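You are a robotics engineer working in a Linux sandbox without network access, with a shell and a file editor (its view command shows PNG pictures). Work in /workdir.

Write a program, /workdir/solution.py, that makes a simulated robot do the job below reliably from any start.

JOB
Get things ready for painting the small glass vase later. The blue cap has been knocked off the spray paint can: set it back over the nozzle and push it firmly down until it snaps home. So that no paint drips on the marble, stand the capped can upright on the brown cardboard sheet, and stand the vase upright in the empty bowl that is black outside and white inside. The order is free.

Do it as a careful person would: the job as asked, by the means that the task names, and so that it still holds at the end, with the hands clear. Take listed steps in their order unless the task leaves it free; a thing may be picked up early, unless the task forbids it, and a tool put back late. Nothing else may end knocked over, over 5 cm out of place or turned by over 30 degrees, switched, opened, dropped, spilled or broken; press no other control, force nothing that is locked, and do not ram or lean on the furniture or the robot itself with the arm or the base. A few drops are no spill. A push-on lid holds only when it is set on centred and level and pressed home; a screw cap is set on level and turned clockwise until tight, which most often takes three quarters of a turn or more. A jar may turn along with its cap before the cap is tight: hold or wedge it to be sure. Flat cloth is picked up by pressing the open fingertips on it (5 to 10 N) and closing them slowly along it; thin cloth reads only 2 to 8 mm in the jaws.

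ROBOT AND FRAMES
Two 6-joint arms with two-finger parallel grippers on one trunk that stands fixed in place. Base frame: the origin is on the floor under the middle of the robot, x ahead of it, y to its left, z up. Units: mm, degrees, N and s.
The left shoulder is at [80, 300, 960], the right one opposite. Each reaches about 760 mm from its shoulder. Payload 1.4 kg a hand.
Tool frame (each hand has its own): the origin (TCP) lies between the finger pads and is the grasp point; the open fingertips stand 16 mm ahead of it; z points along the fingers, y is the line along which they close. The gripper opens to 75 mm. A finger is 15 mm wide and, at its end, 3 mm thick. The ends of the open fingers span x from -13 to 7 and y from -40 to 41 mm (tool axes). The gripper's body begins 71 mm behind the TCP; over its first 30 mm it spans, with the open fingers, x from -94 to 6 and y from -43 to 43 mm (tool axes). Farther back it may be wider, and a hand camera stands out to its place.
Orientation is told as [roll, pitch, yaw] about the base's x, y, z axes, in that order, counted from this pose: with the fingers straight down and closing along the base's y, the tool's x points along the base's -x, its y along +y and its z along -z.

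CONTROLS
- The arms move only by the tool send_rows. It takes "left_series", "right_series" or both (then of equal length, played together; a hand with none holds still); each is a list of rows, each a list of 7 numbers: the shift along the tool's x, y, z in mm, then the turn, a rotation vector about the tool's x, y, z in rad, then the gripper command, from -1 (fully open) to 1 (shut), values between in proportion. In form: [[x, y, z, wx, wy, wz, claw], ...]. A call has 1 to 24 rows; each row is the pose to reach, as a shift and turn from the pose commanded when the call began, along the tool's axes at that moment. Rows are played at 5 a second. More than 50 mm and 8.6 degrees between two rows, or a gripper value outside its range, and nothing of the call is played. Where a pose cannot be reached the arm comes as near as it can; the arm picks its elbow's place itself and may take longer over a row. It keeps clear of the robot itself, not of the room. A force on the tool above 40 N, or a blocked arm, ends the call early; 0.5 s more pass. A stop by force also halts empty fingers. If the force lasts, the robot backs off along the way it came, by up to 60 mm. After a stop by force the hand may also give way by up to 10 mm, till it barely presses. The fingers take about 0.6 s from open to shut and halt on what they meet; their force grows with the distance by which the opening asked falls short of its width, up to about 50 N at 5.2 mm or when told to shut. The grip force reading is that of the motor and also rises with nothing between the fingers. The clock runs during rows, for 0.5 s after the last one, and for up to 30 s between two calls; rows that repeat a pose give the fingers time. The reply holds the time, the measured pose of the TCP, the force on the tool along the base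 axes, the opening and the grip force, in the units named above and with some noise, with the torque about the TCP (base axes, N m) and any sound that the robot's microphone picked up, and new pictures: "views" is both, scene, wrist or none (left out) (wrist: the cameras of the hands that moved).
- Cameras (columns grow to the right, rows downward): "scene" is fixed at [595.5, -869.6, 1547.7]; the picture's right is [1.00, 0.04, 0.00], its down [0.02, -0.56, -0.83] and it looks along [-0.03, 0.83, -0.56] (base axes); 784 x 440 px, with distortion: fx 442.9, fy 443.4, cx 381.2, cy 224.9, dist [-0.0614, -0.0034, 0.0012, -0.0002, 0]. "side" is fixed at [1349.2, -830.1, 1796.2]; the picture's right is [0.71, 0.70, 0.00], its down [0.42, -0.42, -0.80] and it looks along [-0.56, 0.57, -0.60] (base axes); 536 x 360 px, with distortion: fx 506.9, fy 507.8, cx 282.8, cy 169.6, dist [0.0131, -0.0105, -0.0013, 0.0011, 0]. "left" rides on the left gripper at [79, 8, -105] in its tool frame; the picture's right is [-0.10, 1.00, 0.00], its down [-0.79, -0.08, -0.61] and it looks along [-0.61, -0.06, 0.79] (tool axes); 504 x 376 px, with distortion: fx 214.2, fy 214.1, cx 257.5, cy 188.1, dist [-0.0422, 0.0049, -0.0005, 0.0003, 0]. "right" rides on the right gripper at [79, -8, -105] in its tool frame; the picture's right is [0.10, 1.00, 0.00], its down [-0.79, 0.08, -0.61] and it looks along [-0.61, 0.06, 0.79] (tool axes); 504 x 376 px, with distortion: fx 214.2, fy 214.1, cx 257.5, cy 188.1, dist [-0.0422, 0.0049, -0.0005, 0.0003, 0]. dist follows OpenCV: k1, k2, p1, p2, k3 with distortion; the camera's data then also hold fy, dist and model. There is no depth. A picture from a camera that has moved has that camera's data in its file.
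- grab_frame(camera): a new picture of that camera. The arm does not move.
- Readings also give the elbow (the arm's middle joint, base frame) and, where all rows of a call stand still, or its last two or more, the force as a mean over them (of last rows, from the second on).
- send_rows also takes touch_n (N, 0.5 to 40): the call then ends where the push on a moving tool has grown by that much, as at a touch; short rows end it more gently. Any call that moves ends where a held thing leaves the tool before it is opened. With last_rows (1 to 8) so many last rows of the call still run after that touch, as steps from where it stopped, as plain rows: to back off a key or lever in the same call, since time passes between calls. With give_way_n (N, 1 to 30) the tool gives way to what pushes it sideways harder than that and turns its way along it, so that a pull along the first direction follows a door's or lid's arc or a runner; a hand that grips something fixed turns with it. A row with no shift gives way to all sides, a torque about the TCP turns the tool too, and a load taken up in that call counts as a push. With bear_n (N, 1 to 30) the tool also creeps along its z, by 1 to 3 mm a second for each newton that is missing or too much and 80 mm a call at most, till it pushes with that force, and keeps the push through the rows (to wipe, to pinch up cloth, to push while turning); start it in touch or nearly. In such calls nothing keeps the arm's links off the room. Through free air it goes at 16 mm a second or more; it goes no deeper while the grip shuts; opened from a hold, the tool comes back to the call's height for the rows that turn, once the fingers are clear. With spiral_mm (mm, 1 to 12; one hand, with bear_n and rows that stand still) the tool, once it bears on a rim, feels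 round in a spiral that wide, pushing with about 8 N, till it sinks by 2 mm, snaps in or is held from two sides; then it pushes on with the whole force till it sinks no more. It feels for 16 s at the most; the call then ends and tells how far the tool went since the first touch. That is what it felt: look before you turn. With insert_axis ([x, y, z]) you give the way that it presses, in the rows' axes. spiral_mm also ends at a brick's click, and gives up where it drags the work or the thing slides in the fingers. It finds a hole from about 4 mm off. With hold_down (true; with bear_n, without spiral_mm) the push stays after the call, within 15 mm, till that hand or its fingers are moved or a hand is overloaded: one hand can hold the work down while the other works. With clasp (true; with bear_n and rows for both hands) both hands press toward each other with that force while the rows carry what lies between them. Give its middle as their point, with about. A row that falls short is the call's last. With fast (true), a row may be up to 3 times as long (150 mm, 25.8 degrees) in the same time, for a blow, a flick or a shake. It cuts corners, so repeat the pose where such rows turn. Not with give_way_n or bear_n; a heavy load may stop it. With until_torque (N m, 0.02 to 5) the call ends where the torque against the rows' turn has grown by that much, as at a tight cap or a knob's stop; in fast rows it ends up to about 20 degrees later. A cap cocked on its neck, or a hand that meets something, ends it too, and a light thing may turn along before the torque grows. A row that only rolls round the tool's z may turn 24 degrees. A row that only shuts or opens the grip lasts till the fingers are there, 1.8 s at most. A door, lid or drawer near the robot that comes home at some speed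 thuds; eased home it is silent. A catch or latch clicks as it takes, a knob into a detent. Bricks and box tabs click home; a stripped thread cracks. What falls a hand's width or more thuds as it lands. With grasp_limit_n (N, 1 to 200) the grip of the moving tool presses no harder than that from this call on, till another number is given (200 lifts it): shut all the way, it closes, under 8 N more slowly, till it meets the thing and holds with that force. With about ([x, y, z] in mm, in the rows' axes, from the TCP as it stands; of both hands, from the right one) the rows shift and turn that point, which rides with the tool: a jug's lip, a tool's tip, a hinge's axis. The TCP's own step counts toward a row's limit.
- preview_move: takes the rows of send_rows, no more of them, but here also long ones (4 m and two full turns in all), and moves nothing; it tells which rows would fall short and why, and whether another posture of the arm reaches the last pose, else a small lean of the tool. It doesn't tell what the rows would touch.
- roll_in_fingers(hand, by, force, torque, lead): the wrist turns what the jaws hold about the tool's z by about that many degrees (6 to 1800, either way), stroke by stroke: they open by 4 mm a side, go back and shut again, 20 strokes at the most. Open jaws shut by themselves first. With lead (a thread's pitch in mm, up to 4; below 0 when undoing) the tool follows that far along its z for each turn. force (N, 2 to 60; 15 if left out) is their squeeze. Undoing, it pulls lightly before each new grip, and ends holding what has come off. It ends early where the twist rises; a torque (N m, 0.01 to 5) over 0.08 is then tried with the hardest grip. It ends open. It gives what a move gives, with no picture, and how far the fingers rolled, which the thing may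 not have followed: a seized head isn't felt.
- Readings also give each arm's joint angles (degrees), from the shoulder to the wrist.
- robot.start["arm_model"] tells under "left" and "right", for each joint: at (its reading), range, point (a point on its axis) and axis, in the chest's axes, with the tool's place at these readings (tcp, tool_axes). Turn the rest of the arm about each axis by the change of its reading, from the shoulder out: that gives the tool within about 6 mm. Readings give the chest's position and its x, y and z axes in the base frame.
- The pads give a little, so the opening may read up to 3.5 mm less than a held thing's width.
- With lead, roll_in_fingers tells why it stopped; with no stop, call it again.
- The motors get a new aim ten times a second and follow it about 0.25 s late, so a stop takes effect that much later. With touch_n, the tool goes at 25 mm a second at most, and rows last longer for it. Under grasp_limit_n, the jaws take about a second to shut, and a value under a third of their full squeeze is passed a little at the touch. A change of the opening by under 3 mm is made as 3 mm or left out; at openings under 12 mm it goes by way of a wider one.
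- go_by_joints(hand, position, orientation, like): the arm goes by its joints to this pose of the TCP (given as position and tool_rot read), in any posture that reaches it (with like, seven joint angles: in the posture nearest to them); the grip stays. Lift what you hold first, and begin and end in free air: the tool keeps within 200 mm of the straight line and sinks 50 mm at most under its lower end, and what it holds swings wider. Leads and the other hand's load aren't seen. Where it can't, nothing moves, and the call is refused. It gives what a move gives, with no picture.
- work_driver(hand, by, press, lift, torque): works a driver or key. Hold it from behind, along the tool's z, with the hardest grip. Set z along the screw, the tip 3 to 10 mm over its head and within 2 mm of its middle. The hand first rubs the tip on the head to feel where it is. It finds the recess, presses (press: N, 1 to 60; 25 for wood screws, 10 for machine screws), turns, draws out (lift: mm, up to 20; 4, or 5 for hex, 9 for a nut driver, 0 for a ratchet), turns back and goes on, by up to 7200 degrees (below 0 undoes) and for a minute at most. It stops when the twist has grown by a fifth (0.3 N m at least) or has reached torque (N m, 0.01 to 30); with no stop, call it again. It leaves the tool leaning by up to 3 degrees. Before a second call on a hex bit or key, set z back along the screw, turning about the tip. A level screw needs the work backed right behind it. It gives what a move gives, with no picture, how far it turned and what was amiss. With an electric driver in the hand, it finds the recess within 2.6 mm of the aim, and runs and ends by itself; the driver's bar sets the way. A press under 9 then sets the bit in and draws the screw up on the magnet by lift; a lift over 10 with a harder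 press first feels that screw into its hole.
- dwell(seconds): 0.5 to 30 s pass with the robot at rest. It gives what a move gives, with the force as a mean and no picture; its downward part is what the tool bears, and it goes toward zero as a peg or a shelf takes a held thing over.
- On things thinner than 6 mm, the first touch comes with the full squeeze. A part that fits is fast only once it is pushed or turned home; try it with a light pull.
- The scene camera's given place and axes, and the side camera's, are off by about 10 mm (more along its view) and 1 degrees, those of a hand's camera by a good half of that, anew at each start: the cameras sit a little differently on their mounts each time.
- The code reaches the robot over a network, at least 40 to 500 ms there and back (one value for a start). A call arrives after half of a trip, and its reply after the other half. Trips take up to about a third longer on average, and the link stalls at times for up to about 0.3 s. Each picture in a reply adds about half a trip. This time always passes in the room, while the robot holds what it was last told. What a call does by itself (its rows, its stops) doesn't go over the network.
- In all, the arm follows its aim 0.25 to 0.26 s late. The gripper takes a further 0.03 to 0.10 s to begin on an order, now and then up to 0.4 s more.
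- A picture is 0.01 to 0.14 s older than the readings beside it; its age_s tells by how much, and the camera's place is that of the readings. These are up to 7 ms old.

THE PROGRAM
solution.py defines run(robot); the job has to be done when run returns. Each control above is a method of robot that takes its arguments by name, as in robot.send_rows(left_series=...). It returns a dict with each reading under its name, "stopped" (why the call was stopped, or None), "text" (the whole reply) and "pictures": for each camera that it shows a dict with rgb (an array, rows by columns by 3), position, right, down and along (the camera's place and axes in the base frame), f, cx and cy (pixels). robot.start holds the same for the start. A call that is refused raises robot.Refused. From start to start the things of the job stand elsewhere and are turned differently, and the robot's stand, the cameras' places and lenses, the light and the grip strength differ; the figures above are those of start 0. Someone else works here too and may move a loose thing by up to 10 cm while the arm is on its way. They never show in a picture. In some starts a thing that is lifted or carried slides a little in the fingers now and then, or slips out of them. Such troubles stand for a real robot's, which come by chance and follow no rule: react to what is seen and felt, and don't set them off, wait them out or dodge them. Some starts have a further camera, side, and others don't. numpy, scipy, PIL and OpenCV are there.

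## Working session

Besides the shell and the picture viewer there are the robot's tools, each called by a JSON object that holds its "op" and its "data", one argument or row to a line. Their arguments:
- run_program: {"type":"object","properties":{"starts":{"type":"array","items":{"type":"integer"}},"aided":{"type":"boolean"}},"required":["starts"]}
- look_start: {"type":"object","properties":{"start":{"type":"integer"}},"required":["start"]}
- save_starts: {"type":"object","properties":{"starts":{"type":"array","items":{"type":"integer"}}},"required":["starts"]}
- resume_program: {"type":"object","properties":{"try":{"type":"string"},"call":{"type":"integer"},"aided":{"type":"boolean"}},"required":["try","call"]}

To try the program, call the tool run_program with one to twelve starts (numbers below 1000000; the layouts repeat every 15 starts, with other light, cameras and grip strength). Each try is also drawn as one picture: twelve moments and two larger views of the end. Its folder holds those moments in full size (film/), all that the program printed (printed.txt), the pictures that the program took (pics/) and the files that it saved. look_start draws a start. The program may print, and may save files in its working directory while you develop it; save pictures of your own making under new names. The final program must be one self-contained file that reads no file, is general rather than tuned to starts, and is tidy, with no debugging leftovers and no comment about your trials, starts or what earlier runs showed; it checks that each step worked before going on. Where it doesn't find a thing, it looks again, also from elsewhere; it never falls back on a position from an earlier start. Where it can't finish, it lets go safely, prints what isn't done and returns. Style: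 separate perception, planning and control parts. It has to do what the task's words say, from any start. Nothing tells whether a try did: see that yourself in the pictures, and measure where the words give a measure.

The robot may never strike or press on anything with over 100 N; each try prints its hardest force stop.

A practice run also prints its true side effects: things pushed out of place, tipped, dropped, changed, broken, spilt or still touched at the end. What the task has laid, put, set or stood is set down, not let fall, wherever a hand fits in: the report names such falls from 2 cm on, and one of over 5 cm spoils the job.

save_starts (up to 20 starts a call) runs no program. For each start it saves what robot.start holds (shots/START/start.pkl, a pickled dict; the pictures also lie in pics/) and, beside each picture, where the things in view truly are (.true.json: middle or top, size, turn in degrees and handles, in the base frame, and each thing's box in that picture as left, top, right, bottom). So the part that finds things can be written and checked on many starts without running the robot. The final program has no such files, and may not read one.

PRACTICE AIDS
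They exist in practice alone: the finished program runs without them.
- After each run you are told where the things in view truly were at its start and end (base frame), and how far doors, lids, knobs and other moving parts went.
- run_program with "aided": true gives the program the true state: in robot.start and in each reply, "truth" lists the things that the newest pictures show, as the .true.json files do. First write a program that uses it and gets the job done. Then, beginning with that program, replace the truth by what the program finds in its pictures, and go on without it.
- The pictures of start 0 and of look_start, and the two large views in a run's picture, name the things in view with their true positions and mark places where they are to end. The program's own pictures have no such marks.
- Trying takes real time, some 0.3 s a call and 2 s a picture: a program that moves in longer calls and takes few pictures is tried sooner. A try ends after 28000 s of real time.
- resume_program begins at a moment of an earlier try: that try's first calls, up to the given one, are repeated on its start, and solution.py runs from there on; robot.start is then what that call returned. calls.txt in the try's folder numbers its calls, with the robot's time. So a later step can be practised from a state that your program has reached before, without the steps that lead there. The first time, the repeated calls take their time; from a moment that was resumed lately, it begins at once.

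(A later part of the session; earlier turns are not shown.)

{"op": "run_program", "data": {
  "starts": [114,115,116,117,118,119,120,121,122,123,124,125]
}}

```text
start 114: the program ran to its end; ended at 335 s after 201 calls; force stops 0; side effects: none; picture: runs/052_start114/film.png
truly, at the start (base frame, mm): spray paint can middle [617.0, -141.0, 998.0], turned 25.0 degrees; spray card top [575.0, -385.0, 913.0], turned 87.0 degrees; bud vase middle [496.0, 183.0, 968.0], turned 9.0 degrees; cereal bowl middle [710.0, 104.0, 944.0], turned 164.0 degrees; scrap cardboard sheet middle [575.0, -385.0, 912.0], turned 87.0 degrees; lid middle [570.0, -20.0, 933.0], turned -90.0 degrees; spray button middle [617.0, -141.0, 1096.0], slid to -0.0 (shut 0.0, open 3.0); left pot cupboard door middle [502.0, 381.0, 484.0], turned to 0.0 degrees (shut 0.0, open 108.0)
truly, at the end (base frame, mm): spray paint can middle [577.0, -381.0, 1002.0], turned 0.0 degrees; spray card top [575.0, -385.0, 913.0], turned 87.0 degrees; bud vase middle [710.0, 99.0, 976.0], turned 17.0 degrees; cereal bowl middle [710.0, 104.0, 944.0], turned 164.0 degrees; lid middle [577.0, -381.0, 1091.0], turned -128.0 degrees; scrap cardboard sheet middle [575.0, -385.0, 912.0], turned 87.0 degrees
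truly, parts that move: spray button slides from 0 (shut) to 3 (open) mm: -0 at the start, -0 to -0 on the way, -0 at the end; left pot cupboard door turns from 0 (shut) to 108 (open) degrees: 0 at the start, 0 to 0 on the way, 0 at the end; top tool unit drawer slides from 0 (shut) to 475 (open) mm: 0 at the start, 0 to 0 on the way, 0 at the end; kitchen scale tare button slides from 0 (shut) to 2 (open) mm: -0 at the start, -0 to -0 on the way, -0 at the end
Done.

start 115: the program ran to its end; ended at 354 s after 202 calls; force stops 0; side effects: none; picture: runs/052_start115/film.png
truly, at the start (base frame, mm): spray paint can middle [669.0, -108.0, 998.0], turned -70.0 degrees; spray card top [645.0, -345.0, 913.0], turned 0.0 degrees; bud vase middle [558.0, 185.0, 968.0], turned 149.0 degrees; cereal bowl middle [709.0, 83.0, 944.0], turned -84.0 degrees; scrap cardboard sheet middle [645.0, -345.0, 912.0], turned 0.0 degrees; lid middle [570.0, -20.0, 933.0], turned -90.0 degrees; spray button middle [669.0, -108.0, 1096.0], slid to -0.0 (shut 0.0, open 3.0); top tool unit drawer middle [699.0, -567.0, 771.0], slid to 0.0 (shut 0.0, open 475.0); left pot cupboard door middle [502.0, 381.0, 484.0], turned to 0.0 degrees (shut 0.0, open 108.0); potting scoop middle [600.0, -700.0, 931.0], turned 0.0 degrees
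truly, at the end (base frame, mm): spray paint can middle [618.0, -341.0, 1002.0], turned -92.0 degrees; spray card top [645.0, -345.0, 913.0], turned 0.0 degrees; bud vase middle [703.0, 79.0, 976.0], turned 143.0 degrees; cereal bowl middle [709.0, 83.0, 944.0], turned -84.0 degrees; lid middle [618.0, -341.0, 1091.0], turned -123.0 degrees; scrap cardboard sheet middle [645.0, -345.0, 912.0], turned 0.0 degrees
truly, parts that move: spray button slides from 0 (shut) to 3 (open) mm: -0 at the start, -0 to -0 on the way, -0 at the end; top tool unit drawer slides from 0 (shut) to 475 (open) mm: 0 at the start, 0 to 0 on the way, 0 at the end; left pot cupboard door turns from 0 (shut) to 108 (open) degrees: 0 at the start, 0 to 0 on the way, 0 at the end; kitchen scale tare button slides from 0 (shut) to 2 (open) mm: -0 at the start, -0 to -0 on the way, -0 at the end
Done.

start 116: the program ran to its end; ended at 316 s after 200 calls; force stops 0; side effects: none; picture: runs/052_start116/film.png
truly, at the start (base frame, mm): spray paint can middle [563.0, 25.0, 998.0], turned 22.0 degrees; spray card top [483.0, -223.0, 913.0], turned -3.0 degrees; bud vase middle [389.0, 234.0, 968.0], turned 123.0 degrees; cereal bowl middle [546.0, 240.0, 944.0], turned -4.0 degrees; lid middle [420.0, 130.0, 933.0], turned -90.0 degrees; potting scoop middle [450.0, -550.0, 931.0], turned 0.0 degrees; scrap cardboard sheet middle [483.0, -223.0, 912.0], turned -3.0 degrees; spray button middle [563.0, 25.0, 1096.0], slid to -0.0 (shut 0.0, open 3.0); kitchen scale tare button middle [624.0, -535.0, 929.0], slid to -0.0 (shut 0.0, open 2.0); top tool unit drawer middle [549.0, -417.0, 771.0], slid to 0.0 (shut 0.0, open 475.0); ball of twine middle [620.0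, -660.0, 945.0], turned -90.0 degrees
truly, at the end (base frame, mm): spray paint can middle [476.0, -225.0, 1002.0], turned -1.0 degrees; spray card top [483.0, -223.0, 913.0], turned -3.0 degrees; bud vase middle [550.0, 234.0, 976.0], turned 127.0 degrees; cereal bowl middle [546.0, 240.0, 944.0], turned -4.0 degrees; lid middle [476.0, -225.0, 1091.0], turned -130.0 degrees; scrap cardboard sheet middle [483.0, -223.0, 912.0], turned -3.0 degrees; potting scoop middle [450.0, -550.0, 931.0], turned 0.0 degrees; kitchen scale tare button middle [624.0, -535.0, 929.0], slid to -0.0 (shut 0.0, open 2.0); clay plant pot middle [680.0, 550.0, 969.0], turned -90.0 degrees
truly, parts that move: spray button slides from 0 (shut) to 3 (open) mm: -0 at the start, -0 to -0 on the way, -0 at the end; kitchen scale tare button slides from 0 (shut) to 2 (open) mm: -0 at the start, -0 to -0 on the way, -0 at the end; top tool unit drawer slides from 0 (shut) to 475 (open) mm: 0 at the start, 0 to 0 on the way, 0 at the end
Done.

start 117: the program ran to its end; ended at 397 s after 247 calls; force stops 0; side effects: none; picture: runs/052_start117/film.png
truly, at the start (base frame, mm): spray paint can middle [596.0, -76.0, 998.0], turned -160.0 degrees; spray card top [545.0, -345.0, 913.0], turned 0.0 degrees; bud vase middle [437.0, 223.0, 968.0], turned -169.0 degrees; cereal bowl middle [617.0, 157.0, 944.0], turned 51.0 degrees; scrap cardboard sheet middle [545.0, -345.0, 912.0], turned 0.0 degrees; lid middle [470.0, -20.0, 933.0], turned -90.0 degrees; spray button middle [596.0, -76.0, 1096.0], slid to -0.0 (shut 0.0, open 3.0); left pot cupboard door middle [402.0, 381.0, 484.0], turned to 0.0 degrees (shut 0.0, open 108.0); clay plant pot middle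 [730.0, 400.0, 969.0], turned -90.0 degrees
truly, at the end (base frame, mm): spray paint can middle [544.0, -342.0, 1002.0], turned 171.0 degrees; spray card top [545.0, -345.0, 913.0], turned 0.0 degrees; bud vase middle [615.0, 153.0, 976.0], turned -161.0 degrees; cereal bowl middle [617.0, 157.0, 944.0], turned 51.0 degrees; lid middle [544.0, -342.0, 1091.0], turned -132.0 degrees; scrap cardboard sheet middle [545.0, -345.0, 912.0], turned 0.0 degrees; clay plant pot middle [730.0, 400.0, 969.0], turned -90.0 degrees
truly, parts that move: spray button slides from 0 (shut) to 3 (open) mm: -0 at the start, -0 to -0 on the way, -0 at the end; left pot cupboard door turns from 0 (shut) to 108 (open) degrees: 0 at the start, 0 to 0 on the way, 0 at the end; top tool unit drawer slides from 0 (shut) to 475 (open) mm: 0 at the start, 0 to 0 on the way, 0 at the end; kitchen scale tare button slides from 0 (shut) to 2 (open) mm: -0 at the start, -0 to -0 on the way, -0 at the end
Setback: stopped in row 1 (right hand): the held thing left the tool; the commanded pose is now the measured one
Done.

start 118: the program ran to its end; ended at 363 s after 247 calls; force stops 0; side effects: none; picture: runs/052_start118/film.png
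truly, at the start (base frame, mm): spray paint can middle [706.0, -121.0, 998.0], turned 64.0 degrees; spray card top [720.0, -361.0, 913.0], turned -5.0 degrees; bud vase middle [545.0, 136.0, 968.0], turned -165.0 degrees; cereal bowl middle [722.0, 181.0, 944.0], turned 95.0 degrees; scrap cardboard sheet middle [720.0, -361.0, 912.0], turned -5.0 degrees; lid middle [620.0, -20.0, 933.0], turned -90.0 degrees; spray button middle [706.0, -121.0, 1096.0], slid to -0.0 (shut 0.0, open 3.0); left pot cupboard door middle [552.0, 381.0, 484.0], turned to 0.0 degrees (shut 0.0, open 108.0)
truly, at the end (base frame, mm): spray paint can middle [721.0, -357.0, 1002.0], turned 43.0 degrees; spray card top [720.0, -361.0, 913.0], turned -5.0 degrees; bud vase middle [718.0, 174.0, 976.0], turned -157.0 degrees; cereal bowl middle [722.0, 181.0, 944.0], turned 95.0 degrees; lid middle [721.0, -357.0, 1091.0], turned -121.0 degrees
truly, parts that move: spray button slides from 0 (shut) to 3 (open) mm: -0 at the start, -0 to -0 on the way, -0 at the end; left pot cupboard door turns from 0 (shut) to 108 (open) degrees: 0 at the start, 0 to 0 on the way, 0 at the end; top tool unit drawer slides from 0 (shut) to 475 (open) mm: 0 at the start, 0 to 0 on the way, 0 at the end; kitchen scale tare button slides from 0 (shut) to 2 (open) mm: -0 at the start, -0 to -0 on the way, -0 at the end
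Done.

start 119: the program ran to its end; ended at 373 s after 207 calls; force stops 0; side effects: none; picture: runs/052_start119/film.png
truly, at the start (base frame, mm): spray paint can middle [605.0, -62.0, 998.0], turned -27.0 degrees; spray card top [581.0, -315.0, 913.0], turned -179.0 degrees; bud vase middle [431.0, 201.0, 968.0], turned 1.0 degrees; cereal bowl middle [653.0, 143.0, 944.0], turned -81.0 degrees; scrap cardboard sheet middle [581.0, -315.0, 912.0], turned -179.0 degrees; lid middle [520.0, 30.0, 933.0], turned -90.0 degrees; top tool unit drawer middle [649.0, -517.0, 771.0], slid to 0.0 (shut 0.0, open 475.0); potting scoop middle [550.0, -650.0, 931.0], turned 0.0 degrees; spray button middle [605.0, -62.0, 1096.0], slid to -0.0 (shut 0.0, open 3.0); left pot cupboard door middle [452.0, 431.0, 484.0], turned to 0.0 degrees (shut 0.0, open 108.0)
truly, at the end (base frame, mm): spray paint can middle [578.0, -311.0, 1002.0], turned -49.0 degrees; spray card top [581.0, -315.0, 913.0], turned -179.0 degrees; bud vase middle [650.0, 136.0, 976.0], turned 25.0 degrees; cereal bowl middle [653.0, 143.0, 944.0], turned -81.0 degrees; lid middle [578.0, -311.0, 1091.0], turned -131.0 degrees; scrap cardboard sheet middle [581.0, -315.0, 912.0], turned -179.0 degrees
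truly, parts that move: top tool unit drawer slides from 0 (shut) to 475 (open) mm: 0 at the start, 0 to 0 on the way, 0 at the end; spray button slides from 0 (shut) to 3 (open) mm: -0 at the start, -0 to -0 on the way, -0 at the end; left pot cupboard door turns from 0 (shut) to 108 (open) degrees: 0 at the start, 0 to 0 on the way, 0 at the end; kitchen scale tare button slides from 0 (shut) to 2 (open) mm: -0 at the start, -0 to -0 on the way, -0 at the end
Done.

start 120: the program ran to its end; ended at 403 s after 246 calls; force stops 0; side effects: none; picture: runs/052_start120/film.png
truly, at the start (base frame, mm): spray paint can middle [724.0, -92.0, 998.0], turned 108.0 degrees; spray card top [655.0, -349.0, 913.0], turned -175.0 degrees; bud vase middle [530.0, 47.0, 968.0], turned 87.0 degrees; cereal bowl middle [770.0, 229.0, 944.0], turned 3.0 degrees; scrap cardboard sheet middle [655.0, -349.0, 912.0], turned -175.0 degrees; lid middle [620.0, -20.0, 933.0], turned -90.0 degrees; left pot cupboard door middle [552.0, 381.0, 484.0], turned to 0.0 degrees (shut 0.0, open 108.0); spray button middle [724.0, -92.0, 1096.0], slid to -0.0 (shut 0.0, open 3.0)
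truly, at the end (base frame, mm): spray paint can middle [602.0, -351.0, 1002.0], turned 86.0 degrees; spray card top [655.0, -349.0, 913.0], turned -175.0 degrees; bud vase middle [767.0, 221.0, 976.0], turned 102.0 degrees; cereal bowl middle [770.0, 229.0, 944.0], turned 3.0 degrees; lid middle [602.0, -351.0, 1091.0], turned -134.0 degrees; scrap cardboard sheet middle [655.0, -349.0, 912.0], turned -175.0 degrees
truly, parts that move: left pot cupboard door turns from 0 (shut) to 108 (open) degrees: 0 at the start, 0 to 0 on the way, 0 at the end; spray button slides from 0 (shut) to 3 (open) mm: -0 at the start, -0 to -0 on the way, -0 at the end; top tool unit drawer slides from 0 (shut) to 475 (open) mm: 0 at the start, 0 to 0 on the way, 0 at the end; kitchen scale tare button slides from 0 (shut) to 2 (open) mm: -0 at the start, -0 to -0 on the way, -0 at the end
Setback: the vase is not where it was
Done.

start 121: the program ran to its end; ended at 374 s after 199 calls; force stops 0; side effects: none; picture: runs/052_start121/film.png
truly, at the start (base frame, mm): spray paint can middle [493.0, -118.0, 998.0], turned 122.0 degrees; spray card top [645.0, -345.0, 913.0], turned 0.0 degrees; bud vase middle [488.0, 81.0, 968.0], turned -139.0 degrees; cereal bowl middle [696.0, 52.0, 944.0], turned 177.0 degrees; scrap cardboard sheet middle [645.0, -345.0, 912.0], turned 0.0 degrees; spray button middle [493.0, -118.0, 1096.0], slid to -0.0 (shut 0.0, open 3.0); lid middle [570.0, -20.0, 933.0], turned -90.0 degrees; top tool unit drawer middle [699.0, -567.0, 771.0], slid to 0.0 (shut 0.0, open 475.0); left pot cupboard door middle [502.0, 381.0, 484.0], turned to 0.0 degrees (shut 0.0, open 108.0); potting scoop middle [600.0, -700.0, 931.0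], turned 0.0 degrees
truly, at the end (base frame, mm): spray paint can middle [605.0, -321.0, 1002.0], turned 97.0 degrees; spray card top [645.0, -345.0, 913.0], turned 0.0 degrees; bud vase middle [686.0, -26.0, 976.0], turned -157.0 degrees; cereal bowl middle [690.0, -28.0, 944.0], turned 176.0 degrees; lid middle [605.0, -321.0, 1091.0], turned -121.0 degrees; scrap cardboard sheet middle [645.0, -345.0, 912.0], turned 0.0 degrees
truly, parts that move: spray button slides from 0 (shut) to 3 (open) mm: -0 at the start, -0 to -0 on the way, -0 at the end; top tool unit drawer slides from 0 (shut) to 475 (open) mm: 0 at the start, 0 to 0 on the way, 0 at the end; left pot cupboard door turns from 0 (shut) to 108 (open) degrees: 0 at the start, 0 to 0 on the way, 0 at the end; kitchen scale tare button slides from 0 (shut) to 2 (open) mm: -0 at the start, -0 to -0 on the way, -0 at the end
Done.

start 122: the program ran to its end; ended at 332 s after 212 calls; force stops 0; side effects: none; picture: runs/052_start122/film.png
truly, at the start (base frame, mm): spray paint can middle [604.0, -118.0, 998.0], turned 162.0 degrees; spray card top [602.0, -376.0, 913.0], turned -179.0 degrees; bud vase middle [523.0, 183.0, 968.0], turned -102.0 degrees; cereal bowl middle [685.0, 194.0, 944.0], turned 51.0 degrees; scrap cardboard sheet middle [602.0, -376.0, 912.0], turned -179.0 degrees; lid middle [570.0, -20.0, 933.0], turned -90.0 degrees; spray button middle [604.0, -118.0, 1096.0], slid to -0.0 (shut 0.0, open 3.0); left pot cupboard door middle [502.0, 381.0, 484.0], turned to 0.0 degrees (shut 0.0, open 108.0)
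truly, at the end (base frame, mm): spray paint can middle [603.0, -369.0, 1002.0], turned 136.0 degrees; spray card top [602.0, -376.0, 913.0], turned -179.0 degrees; bud vase middle [681.0, 191.0, 976.0], turned -97.0 degrees; cereal bowl middle [685.0, 194.0, 944.0], turned 51.0 degrees; lid middle [603.0, -369.0, 1091.0], turned -126.0 degrees; scrap cardboard sheet middle [602.0, -376.0, 912.0], turned -179.0 degrees
truly, parts that move: spray button slides from 0 (shut) to 3 (open) mm: -0 at the start, -0 to -0 on the way, -0 at the end; left pot cupboard door turns from 0 (shut) to 108 (open) degrees: 0 at the start, 0 to 0 on the way, 0 at the end; top tool unit drawer slides from 0 (shut) to 475 (open) mm: 0 at the start, 0 to 0 on the way, 0 at the end; kitchen scale tare button slides from 0 (shut) to 2 (open) mm: -0 at the start, -0 to -0 on the way, -0 at the end
Done.

start 123: the program ran to its end; ended at 441 s after 279 calls; force stops 0; side effects: none; picture: runs/052_start123/film.png
truly, at the start (base frame, mm): spray paint can middle [624.0, -171.0, 998.0], turned -75.0 degrees; spray card top [702.0, -400.0, 913.0], turned -3.0 degrees; bud vase middle [564.0, 101.0, 968.0], turned -87.0 degrees; cereal bowl middle [723.0, 60.0, 944.0], turned -90.0 degrees; scrap cardboard sheet middle [702.0, -400.0, 912.0], turned -3.0 degrees; lid middle [620.0, -70.0, 933.0], turned -90.0 degrees; spray button middle [624.0, -171.0, 1096.0], slid to -0.0 (shut 0.0, open 3.0); left pot cupboard door middle [552.0, 331.0, 484.0], turned to 0.0 degrees (shut 0.0, open 108.0)
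truly, at the end (base frame, mm): spray paint can middle [702.0, -398.0, 1002.0], turned -97.0 degrees; spray card top [702.0, -400.0, 913.0], turned -3.0 degrees; bud vase middle [719.0, 52.0, 976.0], turned -96.0 degrees; cereal bowl middle [723.0, 60.0, 944.0], turned -90.0 degrees; lid middle [702.0, -398.0, 1091.0], turned -121.0 degrees; scrap cardboard sheet middle [702.0, -400.0, 912.0], turned -3.0 degrees
truly, parts that move: spray button slides from 0 (shut) to 3 (open) mm: -0 at the start, -0 to -0 on the way, -0 at the end; left pot cupboard door turns from 0 (shut) to 108 (open) degrees: 0 at the start, 0 to 0 on the way, 0 at the end; top tool unit drawer slides from 0 (shut) to 475 (open) mm: 0 at the start, 0 to 0 on the way, 0 at the end; kitchen scale tare button slides from 0 (shut) to 2 (open) mm: -0 at the start, -0 to -0 on the way, -0 at the end
Setback: the vase is not where it was
Done.

start 124: the program ran to its end; ended at 441 s after 298 calls; force stops 0; side effects: none; picture: runs/052_start124/film.png
truly, at the start (base frame, mm): spray paint can middle [531.0, -155.0, 998.0], turned -101.0 degrees; spray card top [545.0, -345.0, 913.0], turned 0.0 degrees; bud vase middle [561.0, 76.0, 968.0], turned 90.0 degrees; cereal bowl middle [548.0, 254.0, 944.0], turned 147.0 degrees; scrap cardboard sheet middle [545.0, -345.0, 912.0], turned 0.0 degrees; lid middle [470.0, -20.0, 933.0], turned -90.0 degrees; spray button middle [531.0, -155.0, 1096.0], slid to -0.0 (shut 0.0, open 3.0); left pot cupboard door middle [402.0, 381.0, 484.0], turned to 0.0 degrees (shut 0.0, open 108.0)
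truly, at the end (base frame, mm): spray paint can middle [545.0, -340.0, 1002.0], turned -121.0 degrees; spray card top [545.0, -345.0, 913.0], turned 0.0 degrees; bud vase middle [547.0, 250.0, 976.0], turned 112.0 degrees; cereal bowl middle [548.0, 254.0, 944.0], turned 147.0 degrees; lid middle [545.0, -340.0, 1091.0], turned -130.0 degrees; scrap cardboard sheet middle [545.0, -345.0, 912.0], turned 0.0 degrees; clay plant pot middle [730.0, 400.0, 969.0], turned -90.0 degrees
truly, parts that move: spray button slides from 0 (shut) to 3 (open) mm: -0 at the start, -0 to -0 on the way, -0 at the end; left pot cupboard door turns from 0 (shut) to 108 (open) degrees: 0 at the start, 0 to 0 on the way, 0 at the end; top tool unit drawer slides from 0 (shut) to 475 (open) mm: 0 at the start, 0 to 0 on the way, 0 at the end; kitchen scale tare button slides from 0 (shut) to 2 (open) mm: -0 at the start, -0 to -0 on the way, -0 at the end
Setback: stopped in row 1 (right hand): the held thing left the tool; the commanded pose is now the measured one
Setback: the vase is not where it was
Done.

start 125: the program ran to its end; ended at 356 s after 208 calls; force stops 0; side effects: none; picture: runs/052_start125/film.png
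truly, at the start (base frame, mm): spray paint can middle [505.0, -114.0, 998.0], turned -135.0 degrees; spray card top [645.0, -345.0, 913.0], turned 0.0 degrees; bud vase middle [520.0, 191.0, 968.0], turned -61.0 degrees; cereal bowl middle [671.0, 164.0, 944.0], turned -83.0 degrees; scrap cardboard sheet middle [645.0, -345.0, 912.0], turned 0.0 degrees; spray button middle [505.0, -114.0, 1096.0], slid to -0.0 (shut 0.0, open 3.0); lid middle [570.0, -20.0, 933.0], turned -90.0 degrees; top tool unit drawer middle [699.0, -567.0, 771.0], slid to 0.0 (shut 0.0, open 475.0); left pot cupboard door middle [502.0, 381.0, 484.0], turned to 0.0 degrees (shut 0.0, open 108.0); potting scoop middle [600.0, -700.0, 931.0], turned 0.0 degrees
truly, at the end (base frame, mm): spray paint can middle [605.0, -341.0, 1002.0], turned -162.0 degrees; spray card top [645.0, -345.0, 913.0], turned 0.0 degrees; bud vase middle [672.0, 157.0, 976.0], turned -60.0 degrees; cereal bowl middle [671.0, 164.0, 944.0], turned -83.0 degrees; lid middle [605.0, -341.0, 1091.0], turned -123.0 degrees; scrap cardboard sheet middle [645.0, -345.0, 912.0], turned 0.0 degrees
truly, parts that move: spray button slides from 0 (shut) to 3 (open) mm: -0 at the start, -0 to -0 on the way, -0 at the end; top tool unit drawer slides from 0 (shut) to 475 (open) mm: 0 at the start, 0 to 0 on the way, 0 at the end; left pot cupboard door turns from 0 (shut) to 108 (open) degrees: 0 at the start, 0 to 0 on the way, 0 at the end; kitchen scale tare button slides from 0 (shut) to 2 (open) mm: -0 at the start, -0 to -0 on the way, -0 at the end
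Done.
```

```bash
cd /workdir; cmp solution.py dev/main.py && echo same; ls runs/052_start121 runs/052_start121/film; for s in 117 124; do echo == $s; cat runs/052_start$s/printed.txt; grep -n -i "left the tool\|heard" runs/052_start$s/calls.txt | head; done
```

```text
same
runs/052_start121:
calls.txt
film
film.png
pics
printed.txt
solution.py

runs/052_start121/film:
00_0s.png
01_21s.png
02_45s.png
03_88s.png
04_115s.png
05_139s.png
06_175s.png
07_206s.png
08_261s.png
09_306s.png
10_351s.png
11_374s.png
== 117
Setback: stopped in row 1 (right hand): the held thing left the tool; the commanded pose is now the measured one
Done.
== 124
Setback: stopped in row 1 (right hand): the held thing left the tool; the commanded pose is now the measured one
Setback: the vase is not where it was
Done.
```

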